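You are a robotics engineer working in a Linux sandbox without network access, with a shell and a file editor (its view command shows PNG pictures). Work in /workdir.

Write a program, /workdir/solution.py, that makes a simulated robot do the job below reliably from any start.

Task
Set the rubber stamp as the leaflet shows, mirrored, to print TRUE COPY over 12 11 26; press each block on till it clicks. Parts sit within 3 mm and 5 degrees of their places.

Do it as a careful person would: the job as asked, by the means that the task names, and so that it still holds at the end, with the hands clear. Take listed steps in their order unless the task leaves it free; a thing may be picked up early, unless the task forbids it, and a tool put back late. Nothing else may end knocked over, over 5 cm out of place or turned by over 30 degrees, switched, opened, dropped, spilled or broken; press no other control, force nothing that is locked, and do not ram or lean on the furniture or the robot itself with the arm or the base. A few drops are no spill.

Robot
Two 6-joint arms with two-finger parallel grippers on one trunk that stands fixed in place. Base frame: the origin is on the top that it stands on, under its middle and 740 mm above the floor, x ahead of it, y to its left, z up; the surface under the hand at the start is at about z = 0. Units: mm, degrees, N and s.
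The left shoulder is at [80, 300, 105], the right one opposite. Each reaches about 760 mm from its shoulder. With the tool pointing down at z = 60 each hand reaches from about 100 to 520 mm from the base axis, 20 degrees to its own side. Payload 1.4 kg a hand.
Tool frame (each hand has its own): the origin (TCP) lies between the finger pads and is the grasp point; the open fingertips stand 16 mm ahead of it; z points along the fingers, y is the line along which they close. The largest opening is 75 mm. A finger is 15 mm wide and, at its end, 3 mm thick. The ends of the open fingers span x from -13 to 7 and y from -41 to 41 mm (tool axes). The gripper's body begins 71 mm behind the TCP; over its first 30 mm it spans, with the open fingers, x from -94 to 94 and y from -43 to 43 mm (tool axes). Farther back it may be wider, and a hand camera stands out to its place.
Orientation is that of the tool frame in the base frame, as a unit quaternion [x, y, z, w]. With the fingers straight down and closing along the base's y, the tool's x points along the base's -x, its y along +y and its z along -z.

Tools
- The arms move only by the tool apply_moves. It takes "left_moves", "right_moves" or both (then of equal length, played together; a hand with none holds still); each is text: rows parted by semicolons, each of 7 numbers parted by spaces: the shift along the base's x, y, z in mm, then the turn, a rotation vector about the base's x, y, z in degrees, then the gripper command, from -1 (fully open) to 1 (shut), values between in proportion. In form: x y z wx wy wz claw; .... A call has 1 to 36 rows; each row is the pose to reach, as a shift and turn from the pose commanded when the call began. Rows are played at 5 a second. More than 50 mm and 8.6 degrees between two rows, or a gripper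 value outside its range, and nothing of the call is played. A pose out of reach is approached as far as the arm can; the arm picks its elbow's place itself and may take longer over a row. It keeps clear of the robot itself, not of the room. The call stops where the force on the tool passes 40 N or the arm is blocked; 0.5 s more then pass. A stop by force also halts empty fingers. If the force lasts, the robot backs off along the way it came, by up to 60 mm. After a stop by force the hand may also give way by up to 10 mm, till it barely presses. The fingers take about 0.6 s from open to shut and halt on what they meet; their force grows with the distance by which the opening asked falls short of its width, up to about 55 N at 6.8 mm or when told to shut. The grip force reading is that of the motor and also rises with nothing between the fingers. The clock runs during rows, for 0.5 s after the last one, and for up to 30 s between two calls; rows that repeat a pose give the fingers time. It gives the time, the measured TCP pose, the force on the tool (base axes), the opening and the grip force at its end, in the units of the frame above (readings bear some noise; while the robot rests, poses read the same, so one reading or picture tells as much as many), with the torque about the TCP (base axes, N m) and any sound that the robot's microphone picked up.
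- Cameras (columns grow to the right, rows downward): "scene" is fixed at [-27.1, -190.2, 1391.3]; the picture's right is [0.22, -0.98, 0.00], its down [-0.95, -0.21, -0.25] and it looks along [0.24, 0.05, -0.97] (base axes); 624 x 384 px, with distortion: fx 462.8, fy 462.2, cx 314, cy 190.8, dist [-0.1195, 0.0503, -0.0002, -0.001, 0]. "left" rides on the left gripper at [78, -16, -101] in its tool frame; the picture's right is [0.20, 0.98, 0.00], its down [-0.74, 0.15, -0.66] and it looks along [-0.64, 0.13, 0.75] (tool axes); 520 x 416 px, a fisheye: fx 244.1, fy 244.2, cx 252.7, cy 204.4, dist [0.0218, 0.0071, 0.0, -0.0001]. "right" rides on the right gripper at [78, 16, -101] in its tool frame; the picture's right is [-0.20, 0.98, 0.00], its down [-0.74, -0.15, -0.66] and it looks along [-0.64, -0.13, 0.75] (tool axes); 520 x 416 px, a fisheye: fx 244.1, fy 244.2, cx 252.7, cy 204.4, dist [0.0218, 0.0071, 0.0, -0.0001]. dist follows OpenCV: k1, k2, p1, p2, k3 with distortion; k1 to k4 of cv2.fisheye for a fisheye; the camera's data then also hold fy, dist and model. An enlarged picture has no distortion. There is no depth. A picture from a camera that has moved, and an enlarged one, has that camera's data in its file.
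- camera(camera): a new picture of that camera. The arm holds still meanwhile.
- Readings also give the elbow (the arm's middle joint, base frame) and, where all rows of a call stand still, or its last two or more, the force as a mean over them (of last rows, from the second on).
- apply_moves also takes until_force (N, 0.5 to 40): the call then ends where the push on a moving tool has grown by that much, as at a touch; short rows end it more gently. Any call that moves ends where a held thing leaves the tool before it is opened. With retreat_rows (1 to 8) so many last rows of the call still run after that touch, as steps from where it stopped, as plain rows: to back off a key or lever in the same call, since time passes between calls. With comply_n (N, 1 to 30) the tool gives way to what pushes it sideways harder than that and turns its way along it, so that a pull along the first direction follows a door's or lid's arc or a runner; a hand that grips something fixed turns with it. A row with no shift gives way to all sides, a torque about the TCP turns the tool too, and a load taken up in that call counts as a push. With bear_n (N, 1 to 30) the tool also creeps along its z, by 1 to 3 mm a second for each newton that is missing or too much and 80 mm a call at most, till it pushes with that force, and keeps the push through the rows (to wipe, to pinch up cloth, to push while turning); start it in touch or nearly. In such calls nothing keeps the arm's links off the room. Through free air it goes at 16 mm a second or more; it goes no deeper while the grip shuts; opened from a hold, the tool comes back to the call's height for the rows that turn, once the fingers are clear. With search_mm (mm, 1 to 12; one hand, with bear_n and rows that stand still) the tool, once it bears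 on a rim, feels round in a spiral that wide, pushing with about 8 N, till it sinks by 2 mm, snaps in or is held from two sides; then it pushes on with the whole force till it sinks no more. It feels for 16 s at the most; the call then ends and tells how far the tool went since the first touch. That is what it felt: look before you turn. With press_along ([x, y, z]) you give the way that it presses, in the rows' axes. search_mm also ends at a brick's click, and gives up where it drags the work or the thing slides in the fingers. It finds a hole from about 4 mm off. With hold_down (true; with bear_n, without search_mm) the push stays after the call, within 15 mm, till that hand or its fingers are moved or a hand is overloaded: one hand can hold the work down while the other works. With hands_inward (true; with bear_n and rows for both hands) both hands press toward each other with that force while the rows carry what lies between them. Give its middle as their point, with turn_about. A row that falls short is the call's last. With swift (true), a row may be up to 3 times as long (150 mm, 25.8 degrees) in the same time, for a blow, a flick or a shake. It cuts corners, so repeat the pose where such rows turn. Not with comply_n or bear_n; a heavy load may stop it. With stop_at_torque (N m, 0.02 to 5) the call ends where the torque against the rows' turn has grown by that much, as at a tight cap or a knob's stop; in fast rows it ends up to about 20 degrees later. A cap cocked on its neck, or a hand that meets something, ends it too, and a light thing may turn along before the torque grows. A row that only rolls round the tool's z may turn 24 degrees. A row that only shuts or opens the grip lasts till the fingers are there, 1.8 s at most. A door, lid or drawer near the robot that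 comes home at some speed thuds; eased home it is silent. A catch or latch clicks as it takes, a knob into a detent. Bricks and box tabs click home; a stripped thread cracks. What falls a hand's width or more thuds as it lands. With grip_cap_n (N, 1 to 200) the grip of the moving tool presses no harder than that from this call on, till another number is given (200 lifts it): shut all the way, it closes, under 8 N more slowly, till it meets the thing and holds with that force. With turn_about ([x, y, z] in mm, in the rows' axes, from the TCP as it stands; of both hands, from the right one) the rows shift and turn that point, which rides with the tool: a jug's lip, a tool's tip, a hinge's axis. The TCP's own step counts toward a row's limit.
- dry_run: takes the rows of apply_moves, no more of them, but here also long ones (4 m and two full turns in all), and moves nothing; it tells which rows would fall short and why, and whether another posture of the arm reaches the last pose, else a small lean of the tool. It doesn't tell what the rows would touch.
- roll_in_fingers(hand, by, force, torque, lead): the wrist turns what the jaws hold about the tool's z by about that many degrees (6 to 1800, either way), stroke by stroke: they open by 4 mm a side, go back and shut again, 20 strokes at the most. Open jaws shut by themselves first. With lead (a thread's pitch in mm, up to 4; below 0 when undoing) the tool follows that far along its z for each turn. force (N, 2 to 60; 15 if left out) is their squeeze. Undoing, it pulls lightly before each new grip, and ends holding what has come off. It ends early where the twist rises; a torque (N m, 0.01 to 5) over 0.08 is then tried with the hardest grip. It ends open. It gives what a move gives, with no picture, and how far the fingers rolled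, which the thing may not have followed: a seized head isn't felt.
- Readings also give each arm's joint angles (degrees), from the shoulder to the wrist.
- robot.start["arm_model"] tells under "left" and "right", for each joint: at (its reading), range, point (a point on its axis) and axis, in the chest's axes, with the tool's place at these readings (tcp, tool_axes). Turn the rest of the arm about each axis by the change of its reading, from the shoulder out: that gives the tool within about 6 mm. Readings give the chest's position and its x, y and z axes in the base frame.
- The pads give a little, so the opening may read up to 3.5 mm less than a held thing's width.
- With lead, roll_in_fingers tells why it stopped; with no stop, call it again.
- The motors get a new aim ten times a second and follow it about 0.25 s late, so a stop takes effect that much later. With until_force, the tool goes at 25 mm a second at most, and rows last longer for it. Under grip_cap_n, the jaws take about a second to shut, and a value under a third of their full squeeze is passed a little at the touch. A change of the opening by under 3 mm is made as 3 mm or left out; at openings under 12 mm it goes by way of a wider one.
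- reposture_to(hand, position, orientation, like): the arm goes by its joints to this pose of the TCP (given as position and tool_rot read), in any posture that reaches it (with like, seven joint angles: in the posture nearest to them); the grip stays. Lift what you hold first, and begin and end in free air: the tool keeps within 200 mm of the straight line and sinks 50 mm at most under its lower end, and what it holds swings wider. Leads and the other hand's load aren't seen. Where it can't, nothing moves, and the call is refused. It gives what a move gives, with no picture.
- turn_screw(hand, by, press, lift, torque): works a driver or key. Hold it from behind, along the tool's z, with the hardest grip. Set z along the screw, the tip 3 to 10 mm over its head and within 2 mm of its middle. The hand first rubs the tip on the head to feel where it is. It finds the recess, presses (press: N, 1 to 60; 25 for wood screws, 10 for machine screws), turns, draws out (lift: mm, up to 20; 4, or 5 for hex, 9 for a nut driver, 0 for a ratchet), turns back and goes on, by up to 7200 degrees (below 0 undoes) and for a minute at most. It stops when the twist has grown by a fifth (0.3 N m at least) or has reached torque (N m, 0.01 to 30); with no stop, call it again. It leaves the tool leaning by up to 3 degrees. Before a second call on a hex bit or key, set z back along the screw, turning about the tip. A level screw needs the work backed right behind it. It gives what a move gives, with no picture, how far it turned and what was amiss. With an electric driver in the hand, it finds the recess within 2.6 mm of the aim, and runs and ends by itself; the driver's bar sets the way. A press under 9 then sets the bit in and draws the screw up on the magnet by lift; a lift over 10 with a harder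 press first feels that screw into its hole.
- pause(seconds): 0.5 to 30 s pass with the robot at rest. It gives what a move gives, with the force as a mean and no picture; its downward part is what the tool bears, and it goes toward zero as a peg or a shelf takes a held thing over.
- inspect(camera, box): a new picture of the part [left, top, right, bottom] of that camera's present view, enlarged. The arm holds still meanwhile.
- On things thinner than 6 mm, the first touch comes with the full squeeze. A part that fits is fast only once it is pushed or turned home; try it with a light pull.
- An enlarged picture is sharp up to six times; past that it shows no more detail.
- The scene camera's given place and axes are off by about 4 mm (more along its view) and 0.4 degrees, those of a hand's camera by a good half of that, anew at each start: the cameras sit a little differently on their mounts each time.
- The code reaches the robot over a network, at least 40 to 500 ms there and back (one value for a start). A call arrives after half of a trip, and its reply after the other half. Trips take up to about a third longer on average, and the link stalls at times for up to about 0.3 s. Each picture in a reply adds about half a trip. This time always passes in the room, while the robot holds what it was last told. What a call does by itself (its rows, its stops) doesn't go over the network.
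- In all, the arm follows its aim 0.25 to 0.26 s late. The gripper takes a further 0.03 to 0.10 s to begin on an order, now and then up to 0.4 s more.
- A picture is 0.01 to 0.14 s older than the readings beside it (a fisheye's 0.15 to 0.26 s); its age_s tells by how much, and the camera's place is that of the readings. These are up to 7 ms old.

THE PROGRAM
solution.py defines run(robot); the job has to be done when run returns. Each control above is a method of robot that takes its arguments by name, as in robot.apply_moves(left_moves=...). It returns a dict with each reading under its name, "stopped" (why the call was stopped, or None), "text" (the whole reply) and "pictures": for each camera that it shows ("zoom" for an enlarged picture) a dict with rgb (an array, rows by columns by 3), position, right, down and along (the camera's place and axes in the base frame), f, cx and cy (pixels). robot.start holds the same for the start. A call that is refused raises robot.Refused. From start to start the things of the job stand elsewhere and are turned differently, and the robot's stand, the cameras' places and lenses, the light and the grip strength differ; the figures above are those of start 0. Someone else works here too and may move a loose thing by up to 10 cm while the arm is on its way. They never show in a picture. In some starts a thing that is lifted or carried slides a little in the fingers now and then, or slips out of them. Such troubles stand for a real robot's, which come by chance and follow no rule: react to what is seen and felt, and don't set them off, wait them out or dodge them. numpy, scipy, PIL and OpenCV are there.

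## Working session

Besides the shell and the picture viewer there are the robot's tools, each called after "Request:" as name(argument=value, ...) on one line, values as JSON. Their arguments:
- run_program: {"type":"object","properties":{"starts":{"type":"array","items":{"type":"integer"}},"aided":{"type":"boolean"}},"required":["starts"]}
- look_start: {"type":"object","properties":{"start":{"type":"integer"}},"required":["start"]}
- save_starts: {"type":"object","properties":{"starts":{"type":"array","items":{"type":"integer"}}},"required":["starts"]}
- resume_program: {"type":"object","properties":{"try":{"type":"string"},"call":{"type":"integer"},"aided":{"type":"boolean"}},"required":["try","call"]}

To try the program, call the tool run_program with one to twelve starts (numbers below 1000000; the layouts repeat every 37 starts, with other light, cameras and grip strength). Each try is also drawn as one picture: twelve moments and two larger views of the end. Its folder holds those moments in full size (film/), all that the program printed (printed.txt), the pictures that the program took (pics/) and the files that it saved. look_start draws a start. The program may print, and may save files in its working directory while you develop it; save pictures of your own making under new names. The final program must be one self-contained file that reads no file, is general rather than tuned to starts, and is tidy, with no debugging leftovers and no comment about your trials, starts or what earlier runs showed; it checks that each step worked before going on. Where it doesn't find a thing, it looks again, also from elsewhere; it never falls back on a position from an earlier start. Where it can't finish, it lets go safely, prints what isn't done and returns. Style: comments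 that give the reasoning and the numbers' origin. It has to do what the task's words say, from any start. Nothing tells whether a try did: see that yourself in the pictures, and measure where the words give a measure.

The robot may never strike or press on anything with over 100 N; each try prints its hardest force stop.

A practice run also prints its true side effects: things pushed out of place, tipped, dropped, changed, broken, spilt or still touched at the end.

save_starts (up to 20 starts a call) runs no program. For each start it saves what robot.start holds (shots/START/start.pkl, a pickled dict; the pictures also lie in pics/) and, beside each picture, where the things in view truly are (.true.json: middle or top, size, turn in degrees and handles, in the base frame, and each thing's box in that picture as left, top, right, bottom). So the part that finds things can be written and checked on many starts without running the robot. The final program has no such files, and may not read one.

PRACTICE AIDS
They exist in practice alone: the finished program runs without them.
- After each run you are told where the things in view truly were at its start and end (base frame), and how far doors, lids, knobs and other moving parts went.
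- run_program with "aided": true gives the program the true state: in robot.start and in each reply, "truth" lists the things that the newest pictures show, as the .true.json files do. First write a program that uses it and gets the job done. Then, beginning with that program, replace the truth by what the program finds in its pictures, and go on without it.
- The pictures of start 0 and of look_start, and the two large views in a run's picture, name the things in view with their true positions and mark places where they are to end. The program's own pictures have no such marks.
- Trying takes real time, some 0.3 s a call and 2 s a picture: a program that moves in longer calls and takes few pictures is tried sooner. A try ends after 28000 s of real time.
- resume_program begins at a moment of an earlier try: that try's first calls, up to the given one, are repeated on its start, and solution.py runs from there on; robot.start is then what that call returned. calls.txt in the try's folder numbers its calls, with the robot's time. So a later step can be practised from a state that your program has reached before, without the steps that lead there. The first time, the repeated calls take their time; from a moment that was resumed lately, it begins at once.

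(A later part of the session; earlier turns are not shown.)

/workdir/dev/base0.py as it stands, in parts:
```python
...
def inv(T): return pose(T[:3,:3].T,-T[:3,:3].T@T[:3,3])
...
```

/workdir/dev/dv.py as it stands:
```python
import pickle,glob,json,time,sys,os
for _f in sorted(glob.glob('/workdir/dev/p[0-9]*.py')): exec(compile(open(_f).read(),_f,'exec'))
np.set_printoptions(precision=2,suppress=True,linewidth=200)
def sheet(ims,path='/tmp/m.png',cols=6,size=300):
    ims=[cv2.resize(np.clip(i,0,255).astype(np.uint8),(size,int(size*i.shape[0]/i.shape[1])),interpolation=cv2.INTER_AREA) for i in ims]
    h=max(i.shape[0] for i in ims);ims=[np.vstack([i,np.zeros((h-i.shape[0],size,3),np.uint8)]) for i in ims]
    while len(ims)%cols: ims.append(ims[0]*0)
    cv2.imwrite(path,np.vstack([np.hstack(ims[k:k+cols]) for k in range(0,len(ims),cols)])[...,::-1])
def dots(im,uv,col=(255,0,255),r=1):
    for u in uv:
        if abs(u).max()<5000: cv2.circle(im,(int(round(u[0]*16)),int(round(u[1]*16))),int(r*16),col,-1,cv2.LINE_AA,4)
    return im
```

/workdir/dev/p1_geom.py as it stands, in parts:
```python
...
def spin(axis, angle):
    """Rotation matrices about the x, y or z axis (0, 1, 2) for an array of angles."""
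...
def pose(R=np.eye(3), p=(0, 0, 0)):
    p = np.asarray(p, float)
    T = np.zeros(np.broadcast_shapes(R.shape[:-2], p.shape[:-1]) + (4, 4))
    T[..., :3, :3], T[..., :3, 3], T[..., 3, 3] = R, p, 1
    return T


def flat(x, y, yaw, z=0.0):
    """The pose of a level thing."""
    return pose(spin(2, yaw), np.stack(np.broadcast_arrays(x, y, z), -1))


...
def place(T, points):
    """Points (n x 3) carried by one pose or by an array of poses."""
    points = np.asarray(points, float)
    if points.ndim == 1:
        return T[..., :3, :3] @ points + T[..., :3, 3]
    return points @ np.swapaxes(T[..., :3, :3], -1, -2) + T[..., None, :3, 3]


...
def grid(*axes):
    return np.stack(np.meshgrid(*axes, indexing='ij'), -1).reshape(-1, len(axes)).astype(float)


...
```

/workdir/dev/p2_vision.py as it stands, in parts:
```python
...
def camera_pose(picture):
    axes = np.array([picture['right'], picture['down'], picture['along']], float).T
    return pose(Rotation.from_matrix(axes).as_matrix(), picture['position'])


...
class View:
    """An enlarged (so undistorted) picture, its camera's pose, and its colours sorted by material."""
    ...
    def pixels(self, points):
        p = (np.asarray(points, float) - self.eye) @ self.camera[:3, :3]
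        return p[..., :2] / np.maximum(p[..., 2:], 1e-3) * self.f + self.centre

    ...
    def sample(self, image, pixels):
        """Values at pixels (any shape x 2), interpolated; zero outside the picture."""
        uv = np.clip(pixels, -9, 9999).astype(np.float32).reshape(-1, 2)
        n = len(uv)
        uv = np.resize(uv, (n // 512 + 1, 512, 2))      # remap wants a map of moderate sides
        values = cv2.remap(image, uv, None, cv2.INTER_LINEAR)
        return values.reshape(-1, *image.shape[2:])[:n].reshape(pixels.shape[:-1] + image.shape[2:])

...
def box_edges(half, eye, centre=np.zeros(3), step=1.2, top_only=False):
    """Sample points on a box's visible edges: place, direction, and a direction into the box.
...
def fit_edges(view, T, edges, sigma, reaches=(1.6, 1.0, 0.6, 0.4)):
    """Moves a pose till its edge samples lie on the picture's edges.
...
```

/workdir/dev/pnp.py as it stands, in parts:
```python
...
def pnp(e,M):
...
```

Request:
run_program(starts=[3,5,8,10,12,14,18,21])

```text
start 3: the program ran to its end; ended at 9 s after 20 calls; force stops 0; side effects: none; picture: runs/008_start3/film.png
truly, at the start (base frame, mm): letter t block middle [197.0, -175.0, 7.0], turned -149.0 degrees; letter r block middle [433.0, 195.0, 7.0], turned -36.0 degrees; letter u block middle [386.0, 416.0, 7.0], turned -30.0 degrees; letter e block middle [442.0, -168.0, 7.0], turned -163.0 degrees; letter c block middle [413.0, 115.0, 7.0], turned -41.0 degrees; letter o block middle [177.0, 377.0, 7.0], turned 127.0 degrees; letter p block middle [437.0, 64.0, 7.0], turned -154.0 degrees; letter y block middle [480.0, 480.0, 7.0], turned 150.0 degrees; figure one block middle [240.0, 281.0, 7.0], turned 135.0 degrees; figure two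 block middle [175.0, 151.0, 7.0], turned -22.0 degrees; figure one block middle [348.0, 328.0, 7.0], turned 49.0 degrees; figure one block middle [342.0, -228.0, 7.0], turned 131.0 degrees; figure two block middle [219.0, 110.0, 7.0], turned 83.0 degrees; figure six block middle [326.0, 481.0, 7.0], turned -128.0 degrees; stamp mount middle [326.0, 134.0, 51.0], turned -97.0 degrees; leaflet middle [619.0, 104.0, 133.0], turned -104.0 degrees
truly, at the end (base frame, mm): letter r block middle [433.0, 195.0, 7.0], turned -36.0 degrees; letter u block middle [386.0, 416.0, 7.0], turned -30.0 degrees; letter e block middle [442.0, -168.0, 7.0], turned -163.0 degrees; letter c block middle [413.0, 115.0, 7.0], turned -41.0 degrees; letter o block middle [177.0, 377.0, 7.0], turned 127.0 degrees; letter p block middle [437.0, 64.0, 7.0], turned -154.0 degrees; letter y block middle [480.0, 480.0, 7.0], turned 150.0 degrees; figure one block middle [240.0, 281.0, 7.0], turned 135.0 degrees; figure two block middle [175.0, 151.0, 7.0], turned -22.0 degrees; figure one block middle [348.0, 328.0, 7.0], turned 49.0 degrees; figure one block middle [342.0, -228.0, 7.0], turned 131.0 degrees; figure two block middle [219.0, 110.0, 7.0], turned 83.0 degrees; figure six block middle [326.0, 481.0, 7.0], turned -128.0 degrees; stamp mount middle [326.0, 134.0, 51.0], turned -97.0 degrees

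start 5: the program ran to its end; ended at 11 s after 20 calls; force stops 0; side effects: none; picture: runs/008_start5/film.png
truly, at the start (base frame, mm): letter t block middle [378.0, -201.0, 7.0], turned -124.0 degrees; letter r block middle [433.0, 35.0, 7.0], turned 170.0 degrees; letter u block middle [242.0, 91.0, 7.0], turned -96.0 degrees; letter e block middle [555.0, 27.0, 7.0], turned -44.0 degrees; letter c block middle [410.0, -136.0, 7.0], turned 86.0 degrees; letter o block middle [557.0, -217.0, 7.0], turned -112.0 degrees; letter p block middle [450.0, 98.0, 7.0], turned 133.0 degrees; letter y block middle [373.0, 61.0, 7.0], turned 172.0 degrees; figure one block middle [628.0, -218.0, 7.0], turned 18.0 degrees; figure two block middle [284.0, -42.0, 7.0], turned 87.0 degrees; figure one block middle [571.0, 82.0, 7.0], turned -179.0 degrees; figure one block middle [497.0, 62.0, 7.0], turned 120.0 degrees; figure two block middle [311.0, -159.0, 7.0], turned -74.0 degrees; figure six block middle [369.0, -86.0, 7.0], turned -55.0 degrees; stamp mount middle [515.0, -71.0, 51.0], turned -10.0 degrees; leaflet middle [643.0, 223.0, 133.0], turned -3.0 degrees
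truly, at the end (base frame, mm): letter t block middle [378.0, -201.0, 7.0], turned -124.0 degrees; letter r block middle [433.0, 35.0, 7.0], turned 170.0 degrees; letter u block middle [242.0, 91.0, 7.0], turned -96.0 degrees; letter e block middle [555.0, 27.0, 7.0], turned -44.0 degrees; letter c block middle [410.0, -136.0, 7.0], turned 86.0 degrees; letter o block middle [557.0, -217.0, 7.0], turned -112.0 degrees; letter p block middle [450.0, 98.0, 7.0], turned 133.0 degrees; letter y block middle [373.0, 61.0, 7.0], turned 172.0 degrees; figure one block middle [628.0, -218.0, 7.0], turned 18.0 degrees; figure two block middle [284.0, -42.0, 7.0], turned 87.0 degrees; figure one block middle [571.0, 82.0, 7.0], turned -179.0 degrees; figure one block middle [497.0, 62.0, 7.0], turned 120.0 degrees; figure two block middle [311.0, -159.0, 7.0], turned -74.0 degrees; figure six block middle [369.0, -86.0, 7.0], turned -55.0 degrees; stamp mount middle [515.0, -71.0, 51.0], turned -10.0 degrees

start 8: the program ran to its end; ended at 6 s after 20 calls; force stops 0; side effects: none; picture: runs/008_start8/film.png
truly, at the start (base frame, mm): letter t block middle [204.0, -34.0, 7.0], turned -158.0 degrees; letter r block middle [178.0, 200.0, 7.0], turned 77.0 degrees; letter u block middle [364.0, 306.0, 7.0], turned 51.0 degrees; letter e block middle [178.0, -215.0, 7.0], turned 177.0 degrees; letter c block middle [455.0, 49.0, 7.0], turned -115.0 degrees; letter o block middle [140.0, 122.0, 7.0], turned -158.0 degrees; letter p block middle [396.0, 45.0, 7.0], turned 78.0 degrees; letter y block middle [412.0, 286.0, 7.0], turned 87.0 degrees; figure one block middle [217.0, 6.0, 7.0], turned -57.0 degrees; figure two block middle [490.0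, 207.0, 7.0], turned -179.0 degrees; figure one block middle [365.0, -84.0, 7.0], turned -7.0 degrees; figure one block middle [491.0, -193.0, 7.0], turned 5.0 degrees; figure two block middle [350.0, 428.0, 7.0], turned 58.0 degrees; figure six block middle [445.0, 350.0, 7.0], turned 150.0 degrees; stamp mount middle [323.0, 92.0, 51.0], turned -97.0 degrees; leaflet middle [632.0, 45.0, 133.0], turned -103.0 degrees
truly, at the end (base frame, mm): letter t block middle [204.0, -34.0, 7.0], turned -158.0 degrees; letter r block middle [178.0, 200.0, 7.0], turned 77.0 degrees; letter u block middle [364.0, 306.0, 7.0], turned 51.0 degrees; letter e block middle [178.0, -215.0, 7.0], turned 177.0 degrees; letter c block middle [455.0, 49.0, 7.0], turned -115.0 degrees; letter o block middle [140.0, 122.0, 7.0], turned -158.0 degrees; letter p block middle [396.0, 45.0, 7.0], turned 78.0 degrees; letter y block middle [412.0, 286.0, 7.0], turned 87.0 degrees; figure one block middle [217.0, 6.0, 7.0], turned -57.0 degrees; figure two block middle [490.0, 207.0, 7.0], turned -179.0 degrees; figure one block middle [365.0, -84.0, 7.0], turned -7.0 degrees; figure one block middle [491.0, -193.0, 7.0], turned 5.0 degrees; figure two block middle [350.0, 428.0, 7.0], turned 58.0 degrees; figure six block middle [445.0, 350.0, 7.0], turned 150.0 degrees; stamp mount middle [323.0, 92.0, 51.0], turned -97.0 degrees

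start 10: the program ran to its end; ended at 13 s after 20 calls; force stops 0; side effects: none; picture: runs/008_start10/film.png
truly, at the start (base frame, mm): letter t block middle [373.0, -14.0, 7.0], turned -98.0 degrees; letter r block middle [217.0, -127.0, 7.0], turned -77.0 degrees; letter u block middle [211.0, 321.0, 7.0], turned -64.0 degrees; letter e block middle [147.0, -114.0, 7.0], turned 96.0 degrees; letter c block middle [150.0, 177.0, 7.0], turned 84.0 degrees; letter o block middle [479.0, 232.0, 7.0], turned 138.0 degrees; letter p block middle [123.0, 37.0, 7.0], turned -67.0 degrees; letter y block middle [321.0, 228.0, 7.0], turned 7.0 degrees; figure one block middle [-18.0, -231.0, 7.0], turned 63.0 degrees; figure two block middle [329.0, -59.0, 7.0], turned 85.0 degrees; figure one block middle [132.0, -158.0, 7.0], turned -11.0 degrees; figure one block middle [228.0, 189.0, 7.0], turned -98.0 degrees; figure two block middle [500.0, 165.0, 7.0], turned 125.0 degrees; figure six block middle [155.0, 79.0, 7.0], turned 108.0 degrees; leaflet middle [517.0, -114.0, 133.0], turned -110.0 degrees; stamp mount middle [247.0, 39.0, 51.0], turned -105.0 degrees
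truly, at the end (base frame, mm): letter t block middle [373.0, -14.0, 7.0], turned -98.0 degrees; letter r block middle [217.0, -127.0, 7.0], turned -77.0 degrees; letter u block middle [211.0, 321.0, 7.0], turned -64.0 degrees; letter e block middle [147.0, -114.0, 7.0], turned 96.0 degrees; letter c block middle [150.0, 177.0, 7.0], turned 84.0 degrees; letter o block middle [479.0, 232.0, 7.0], turned 138.0 degrees; letter p block middle [123.0, 37.0, 7.0], turned -67.0 degrees; letter y block middle [321.0, 228.0, 7.0], turned 7.0 degrees; figure one block middle [-18.0, -231.0, 7.0], turned 63.0 degrees; figure two block middle [329.0, -59.0, 7.0], turned 85.0 degrees; figure one block middle [132.0, -158.0, 7.0], turned -11.0 degrees; figure one block middle [228.0, 189.0, 7.0], turned -98.0 degrees; figure two block middle [500.0, 165.0, 7.0], turned 125.0 degrees; figure six block middle [155.0, 79.0, 7.0], turned 108.0 degrees; stamp mount middle [247.0, 39.0, 51.0], turned -105.0 degrees; leaflet middle [517.0, -114.0, 133.0], turned -110.0 degrees

start 12: the program ran to its end; ended at 7 s after 20 calls; force stops 0; side effects: none; picture: runs/008_start12/film.png
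truly, at the start (base frame, mm): letter t block middle [392.0, -135.0, 7.0], turned 89.0 degrees; letter u block middle [248.0, 143.0, 7.0], turned -113.0 degrees; letter e block middle [199.0, 21.0, 7.0], turned -150.0 degrees; letter c block middle [396.0, -493.0, 7.0], turned -103.0 degrees; letter o block middle [404.0, -49.0, 7.0], turned -110.0 degrees; letter p block middle [359.0, -309.0, 7.0], turned -28.0 degrees; letter y block middle [112.0, -31.0, 7.0], turned 176.0 degrees; figure two block middle [304.0, -271.0, 7.0], turned 131.0 degrees; figure one block middle [202.0, -210.0, 7.0], turned -111.0 degrees; figure one block middle [346.0, -262.0, 7.0], turned -13.0 degrees; figure two block middle [116.0, -92.0, 7.0], turned 35.0 degrees; figure six block middle [272.0, 50.0, 7.0], turned -103.0 degrees; leaflet middle [588.0, -226.0, 133.0], turned -94.0 degrees; stamp mount middle [283.0, -129.0, 51.0], turned -92.0 degrees
truly, at the end (base frame, mm): letter t block middle [392.0, -135.0, 7.0], turned 89.0 degrees; letter u block middle [248.0, 143.0, 7.0], turned -113.0 degrees; letter c block middle [396.0, -493.0, 7.0], turned -103.0 degrees; letter o block middle [404.0, -49.0, 7.0], turned -110.0 degrees; letter p block middle [359.0, -309.0, 7.0], turned -28.0 degrees; letter y block middle [112.0, -31.0, 7.0], turned 176.0 degrees; figure two block middle [304.0, -271.0, 7.0], turned 131.0 degrees; figure one block middle [202.0, -210.0, 7.0], turned -111.0 degrees; figure one block middle [346.0, -262.0, 7.0], turned -13.0 degrees; figure two block middle [116.0, -92.0, 7.0], turned 35.0 degrees; figure six block middle [272.0, 50.0, 7.0], turned -103.0 degrees; stamp mount middle [283.0, -129.0, 51.0], turned -92.0 degrees; leaflet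 middle [588.0, -226.0, 133.0], turned -94.0 degrees

start 14: the program ran to its end; ended at 7 s after 20 calls; force stops 0; side effects: none; picture: runs/008_start14/film.png
truly, at the start (base frame, mm): letter t block middle [340.0, 84.0, 7.0], turned 136.0 degrees; letter r block middle [216.0, 126.0, 7.0], turned -174.0 degrees; letter u block middle [82.0, 51.0, 7.0], turned -159.0 degrees; letter e block middle [249.0, -226.0, 7.0], turned 14.0 degrees; letter c block middle [192.0, -165.0, 7.0], turned 64.0 degrees; letter o block middle [106.0, -175.0, 7.0], turned 35.0 degrees; letter p block middle [139.0, -1.0, 7.0], turned -109.0 degrees; letter y block middle [328.0, -38.0, 7.0], turned -178.0 degrees; figure one block middle [58.0, -64.0, 7.0], turned 114.0 degrees; figure two block middle [332.0, 29.0, 7.0], turned -8.0 degrees; figure one block middle [80.0, -134.0, 7.0], turned 66.0 degrees; figure one block middle [233.0, -187.0, 7.0], turned -12.0 degrees; figure two block middle [250.0, 354.0, 7.0], turned 102.0 degrees; leaflet middle [527.0, -100.0, 133.0], turned -89.0 degrees; stamp mount middle [225.0, -21.0, 51.0], turned -93.0 degrees
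truly, at the end (base frame, mm): letter t block middle [340.0, 84.0, 7.0], turned 136.0 degrees; letter r block middle [216.0, 126.0, 7.0], turned -174.0 degrees; letter e block middle [249.0, -226.0, 7.0], turned 14.0 degrees; letter c block middle [192.0, -165.0, 7.0], turned 64.0 degrees; letter o block middle [106.0, -175.0, 7.0], turned 35.0 degrees; letter y block middle [328.0, -38.0, 7.0], turned -178.0 degrees; figure one block middle [58.0, -64.0, 7.0], turned 114.0 degrees; figure two block middle [332.0, 29.0, 7.0], turned -8.0 degrees; figure one block middle [80.0, -134.0, 7.0], turned 66.0 degrees; figure one block middle [233.0, -187.0, 7.0], turned -12.0 degrees; figure two block middle [250.0, 354.0, 7.0], turned 102.0 degrees; figure six block middle [208.0, 197.0, 7.0], turned -161.0 degrees; stamp mount middle [225.0, -21.0, 51.0], turned -93.0 degrees; leaflet middle [527.0, -100.0, 133.0], turned -89.0 degrees

start 18: the program ran to its end; ended at 20 s after 20 calls; force stops 0; side effects: none; picture: runs/008_start18/film.png
truly, at the start (base frame, mm): letter t block middle [225.0, 163.0, 7.0], turned -94.0 degrees; letter r block middle [541.0, 142.0, 7.0], turned -109.0 degrees; letter u block middle [644.0, 314.0, 7.0], turned -112.0 degrees; letter e block middle [345.0, 19.0, 7.0], turned -6.0 degrees; letter c block middle [105.0, 56.0, 7.0], turned -103.0 degrees; letter o block middle [313.0, 415.0, 7.0], turned 105.0 degrees; letter p block middle [492.0, 119.0, 7.0], turned -136.0 degrees; letter y block middle [574.0, 383.0, 7.0], turned -60.0 degrees; figure one block middle [127.0, 121.0, 7.0], turned 152.0 degrees; figure two block middle [571.0, 462.0, 7.0], turned 16.0 degrees; figure one block middle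 [434.0, 11.0, 7.0], turned 167.0 degrees; figure one block middle [247.0, -56.0, 7.0], turned -146.0 degrees; figure two block middle [326.0, 246.0, 7.0], turned -5.0 degrees; figure six block middle [455.0, 87.0, 7.0], turned 67.0 degrees; stamp mount middle [422.0, 184.0, 51.0], turned -144.0 degrees; leaflet middle [678.0, -11.0, 133.0], turned -140.0 degrees
truly, at the end (base frame, mm): letter t block middle [225.0, 163.0, 7.0], turned -94.0 degrees; letter r block middle [541.0, 142.0, 7.0], turned -109.0 degrees; letter u block middle [644.0, 314.0, 7.0], turned -112.0 degrees; letter e block middle [345.0, 19.0, 7.0], turned -6.0 degrees; letter c block middle [105.0, 56.0, 7.0], turned -103.0 degrees; letter o block middle [313.0, 415.0, 7.0], turned 105.0 degrees; letter p block middle [492.0, 119.0, 7.0], turned -136.0 degrees; letter y block middle [574.0, 383.0, 7.0], turned -60.0 degrees; figure one block middle [127.0, 121.0, 7.0], turned 152.0 degrees; figure two block middle [571.0, 462.0, 7.0], turned 16.0 degrees; figure one block middle [434.0, 11.0, 7.0], turned 167.0 degrees; figure one block middle [247.0, -56.0, 7.0], turned -146.0 degrees; figure two block middle [326.0, 246.0, 7.0], turned -5.0 degrees; figure six block middle [455.0, 87.0, 7.0], turned 67.0 degrees; stamp mount middle [422.0, 184.0, 51.0], turned -144.0 degrees

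start 21: the program ran to its end; ended at 8 s after 20 calls; force stops 0; side effects: none; picture: runs/008_start21/film.png
truly, at the start (base frame, mm): letter t block middle [187.0, -250.0, 7.0], turned -155.0 degrees; letter r block middle [287.0, 115.0, 7.0], turned -58.0 degrees; letter e block middle [300.0, -258.0, 7.0], turned 92.0 degrees; letter c block middle [475.0, -82.0, 7.0], turned 34.0 degrees; letter o block middle [176.0, 6.0, 7.0], turned -62.0 degrees; letter p block middle [194.0, -83.0, 7.0], turned 114.0 degrees; letter y block middle [403.0, 94.0, 7.0], turned 145.0 degrees; figure one block middle [418.0, -36.0, 7.0], turned 75.0 degrees; figure two block middle [170.0, 84.0, 7.0], turned -16.0 degrees; figure one block middle [408.0, -144.0, 7.0], turned 155.0 degrees; figure one block middle [100.0, 8.0, 7.0], turned -160.0 degrees; figure two block middle [530.0, 231.0, 7.0], turned -177.0 degrees; figure six block middle [458.0, 88.0, 7.0], turned -101.0 degrees; stamp mount middle [302.0, -23.0, 51.0], turned -101.0 degrees; leaflet middle [632.0, -102.0, 133.0], turned -100.0 degrees
truly, at the end (base frame, mm): letter t block middle [187.0, -250.0, 7.0], turned -155.0 degrees; letter r block middle [287.0, 115.0, 7.0], turned -58.0 degrees; letter u block middle [177.0, 166.0, 7.0], turned 52.0 degrees; letter e block middle [300.0, -258.0, 7.0], turned 92.0 degrees; letter c block middle [475.0, -82.0, 7.0], turned 34.0 degrees; letter o block middle [176.0, 6.0, 7.0], turned -62.0 degrees; letter y block middle [403.0, 94.0, 7.0], turned 145.0 degrees; figure one block middle [418.0, -36.0, 7.0], turned 75.0 degrees; figure two block middle [170.0, 84.0, 7.0], turned -16.0 degrees; figure one block middle [408.0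, -144.0, 7.0], turned 155.0 degrees; figure one block middle [100.0, 8.0, 7.0], turned -160.0 degrees; figure two block middle [530.0, 231.0, 7.0], turned -177.0 degrees; figure six block middle [458.0, 88.0, 7.0], turned -101.0 degrees; stamp mount middle [302.0, -23.0, 51.0], turned -101.0 degrees
```

```bash
ls /workdir/runs
```

```text
002_start0
003_start0
005_start0
006_start0
006_start2
007_start0
008_start10
008_start12
008_start14
008_start18
008_start21
008_start3
008_start5
008_start8
```

```bash
cd /workdir/dev; cat > /tmp/a.py <<'E'
exec(open('dv.py').read())
ims=[]
for s in (3,5,8,10,12,14,18,21,2):
    if s!=2: L=pickle.load(open(f'../runs/008_start{s}/left_log.pkl','rb'));e=[e for e in L if e['tag']=='all'][0]
    else: e=[e for e in L if e['tag']=='wide'][0];s=21
    v=View(e['pic'],camera_pose(e['pic']));im=e['pic']['rgb'].copy()
    tr=json.load(open(f'../shots/{s}/pics/000_scene.true.json'))['things']
    l=[t for t in tr if 'leaf' in t['name']][0];T=flat(*l['centre'][:2],l['yaw'])
    dots(im,v.pixels(place(T,[[-210,-96,0],[210,-96,0],[-210,96,0],[210,96,0],[-210,40,265],[210,40,265],[-210,0,265],[210,0,265]])),r=2)
    l=[t for t in tr if 'mount' in t['name']][0];T=flat(*l['centre'][:2],l['yaw'])
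    dots(im,v.pixels(place(T,np.r_[CORNERS*[76,34,0]+[0,0,82],CORNERS*[100,50,0]])),(255,255,0))
    dots(im,v.pixels([[0,0,z] for z in range(0,700,50)]),(0,255,255))
    ims.append(im)
sheet(ims,cols=3,size=624)
E
python3 - < /tmp/a.py
```

```text
(no output)
```

View /tmp/m.png

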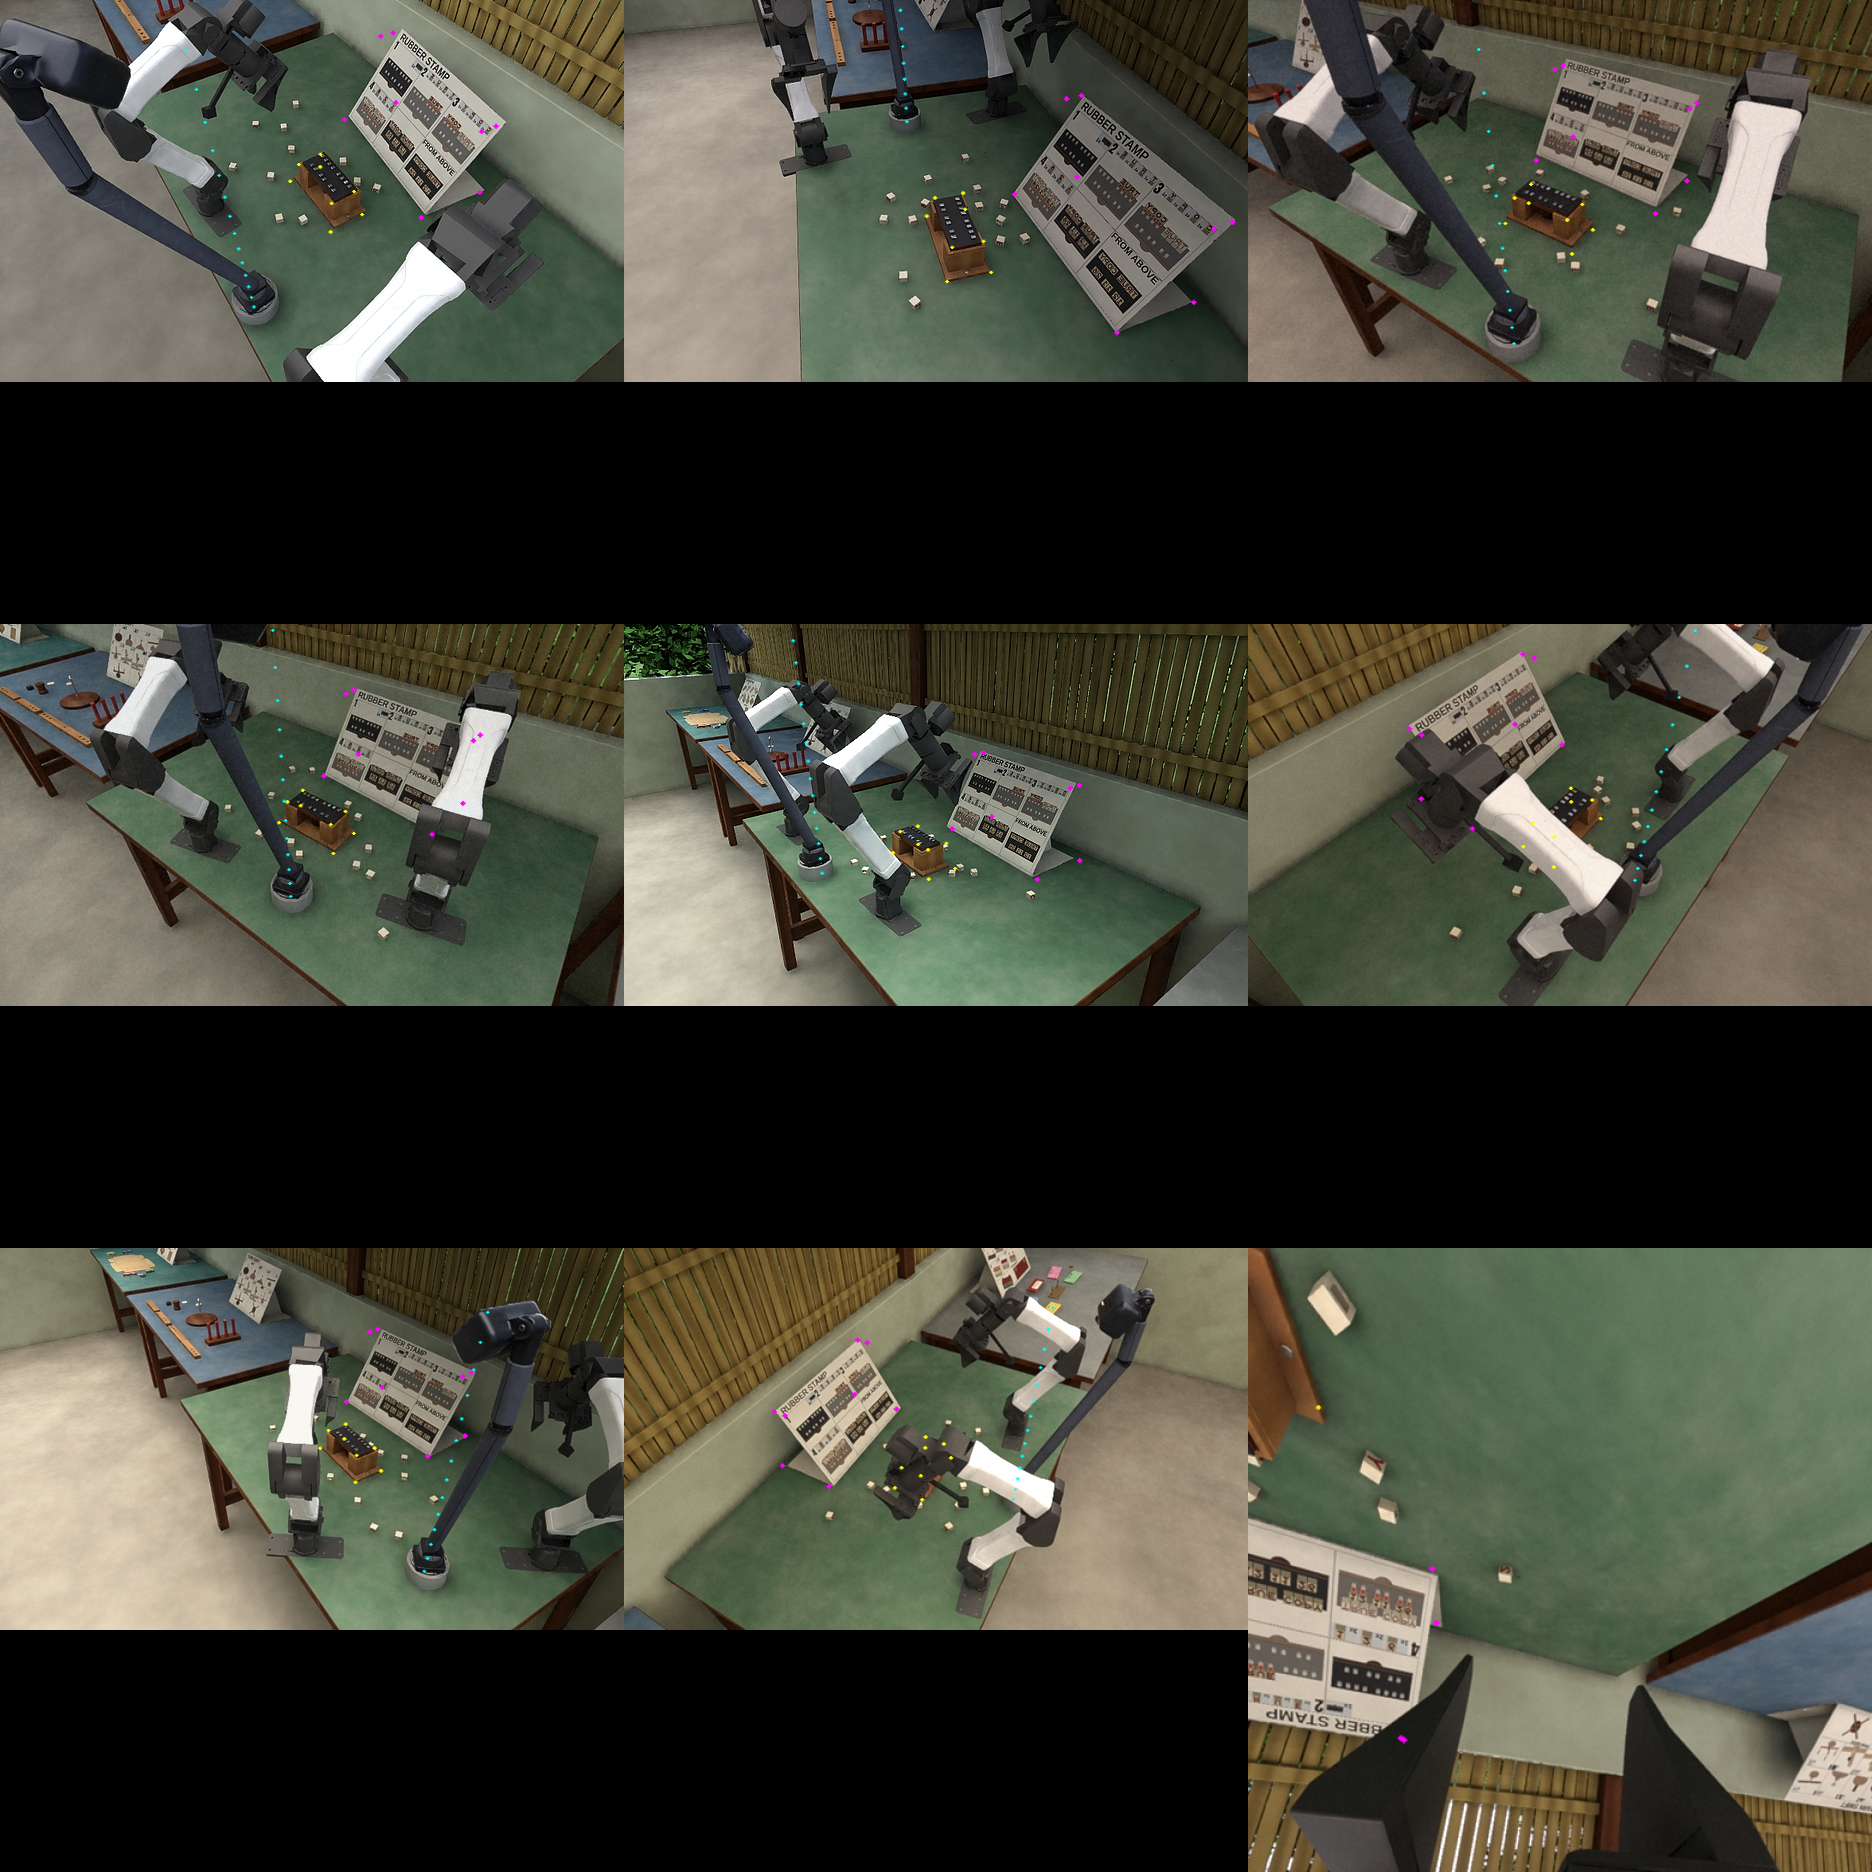

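```bash
cd /workdir/dev; cat > /tmp/a.py <<'E'
exec(open('dv.py').read())
V={}
for s in (3,5,8,10,12,14,18,21):
    L=pickle.load(open(f'../runs/008_start{s}/left_log.pkl','rb'));e=[e for e in L if e['tag']=='all'][0]
    V[s]=View(e['pic'],camera_pose(e['pic']))
def tri(obs):
    r=least_squares(lambda p:np.concatenate([V[s].pixels(p)-u for s,u in obs.items()]),[0,0,200.]);return r.x.round(),abs(r.fun).max().round()
print('elbow',tri({3:(80,183),21:(504,112),18:(497,190),10:(207,91),8:(112,105)}))
print('base',tri({3:(255,296),18:(428,314),10:(291,262),8:(264,328),5:(281,116)}))
print('head',tri({21:(502,62),18:(497,82),3:(70,75)}))
ims=[]
for s in (5,3):
  tr=json.load(open(f'../shots/{s}/pics/000_scene.true.json'))['things']
  l=[t for t in tr if 'leaf' in t['name']][0];T=flat(*l['centre'][:2],l['yaw'])@pose(spin(0,63),[0,-96,0])
  G=grid(np.arange(320,-20,-.5),np.arange(-230,230,.5))[:,::-1]
  im=V[s].sample(V[s].rgb,V[s].pixels(place(T,np.c_[G,0*G[:,0]]))).reshape(680,920,3)*1.4
  im[40::100]=[0,255,255];im[:,60::100]=[0,255,255];ims.append(im)
sheet(ims,cols=2,size=920)
# stud geometry from calibration pictures
import pnp
rows=[]
for side in('right','left'):
  for e in pickle.load(open(f'../runs/006_start0/{side}_log.pkl','rb'))+(pickle.load(open(f'../runs/005_start0/right_log.pkl','rb')) if side=='right' else []):
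    if e['tag'] not in('pose','mz'): continue
    M=flat(314,-49,-81,88)
    try: C,n,r=pnp.pnp(e,M)
    except: continue
    if n<11: continue
    v=View(e['pic'],C);rows.append((v,M))
print(len(rows))
for hx,hy in[(3.2,4.2),(3.4,4.4),(3.6,4.6),(3.8,4.8),(4,5)]:
    o=[]
    for v,M in rows:
        E=np.concatenate([box_edges(np.array([hx,hy,3]),place(inv(M),v.eye),c+[0,0,-3],top_only=True) for c in STUDS])
        f=fit_edges(v,M,E,[3]*3+[2]*3);o.append((f.support,f.error))
    print(hx,np.mean(o,0))
for h in(4,4.5,5,5.5,6,6.5):
    o=[]
    for v,M in rows:
        E=np.concatenate([box_edges(np.array([3.6,4.6,3]),place(inv(M),v.eye),c+[0,0,-3],top_only=True) for c in STUDS])
        f=fit_edges(v,M,E,[3]*3+[2]*3)
        P=box_edges(np.array([76,34,1.]),place(inv(M),v.eye),np.array([0,0,-h-1]),top_only=True);P[:,2]*=-1;P=P[abs(P[:,0,0])<40]
        f=fit_edges(v,f.T,P,[.01]*6);o.append((f.support,f.error))
    print('h',h,np.mean(o,0))
E
python3 - < /tmp/a.py
```

```text
elbow (array([-162.,    3.,  547.]), np.float64(13.0))
base (array([ 8.,  0., 32.]), np.float64(3.0))
head (array([-115.,   14.,  665.]), np.float64(13.0))
20
3.2 [0.48 0.17]
3.4 [0.58 0.2 ]
3.6 [0.79 0.19]
3.8 [0.95 0.17]
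4 [0.85 0.16]
h 4 [0.24 3.33]
h 4.5 [0.31 2.47]
h 5 [0.39 1.16]
h 5.5 [0.47 0.71]
h 6 [0.62 0.25]
h 6.5 [0.65 0.2 ]
```

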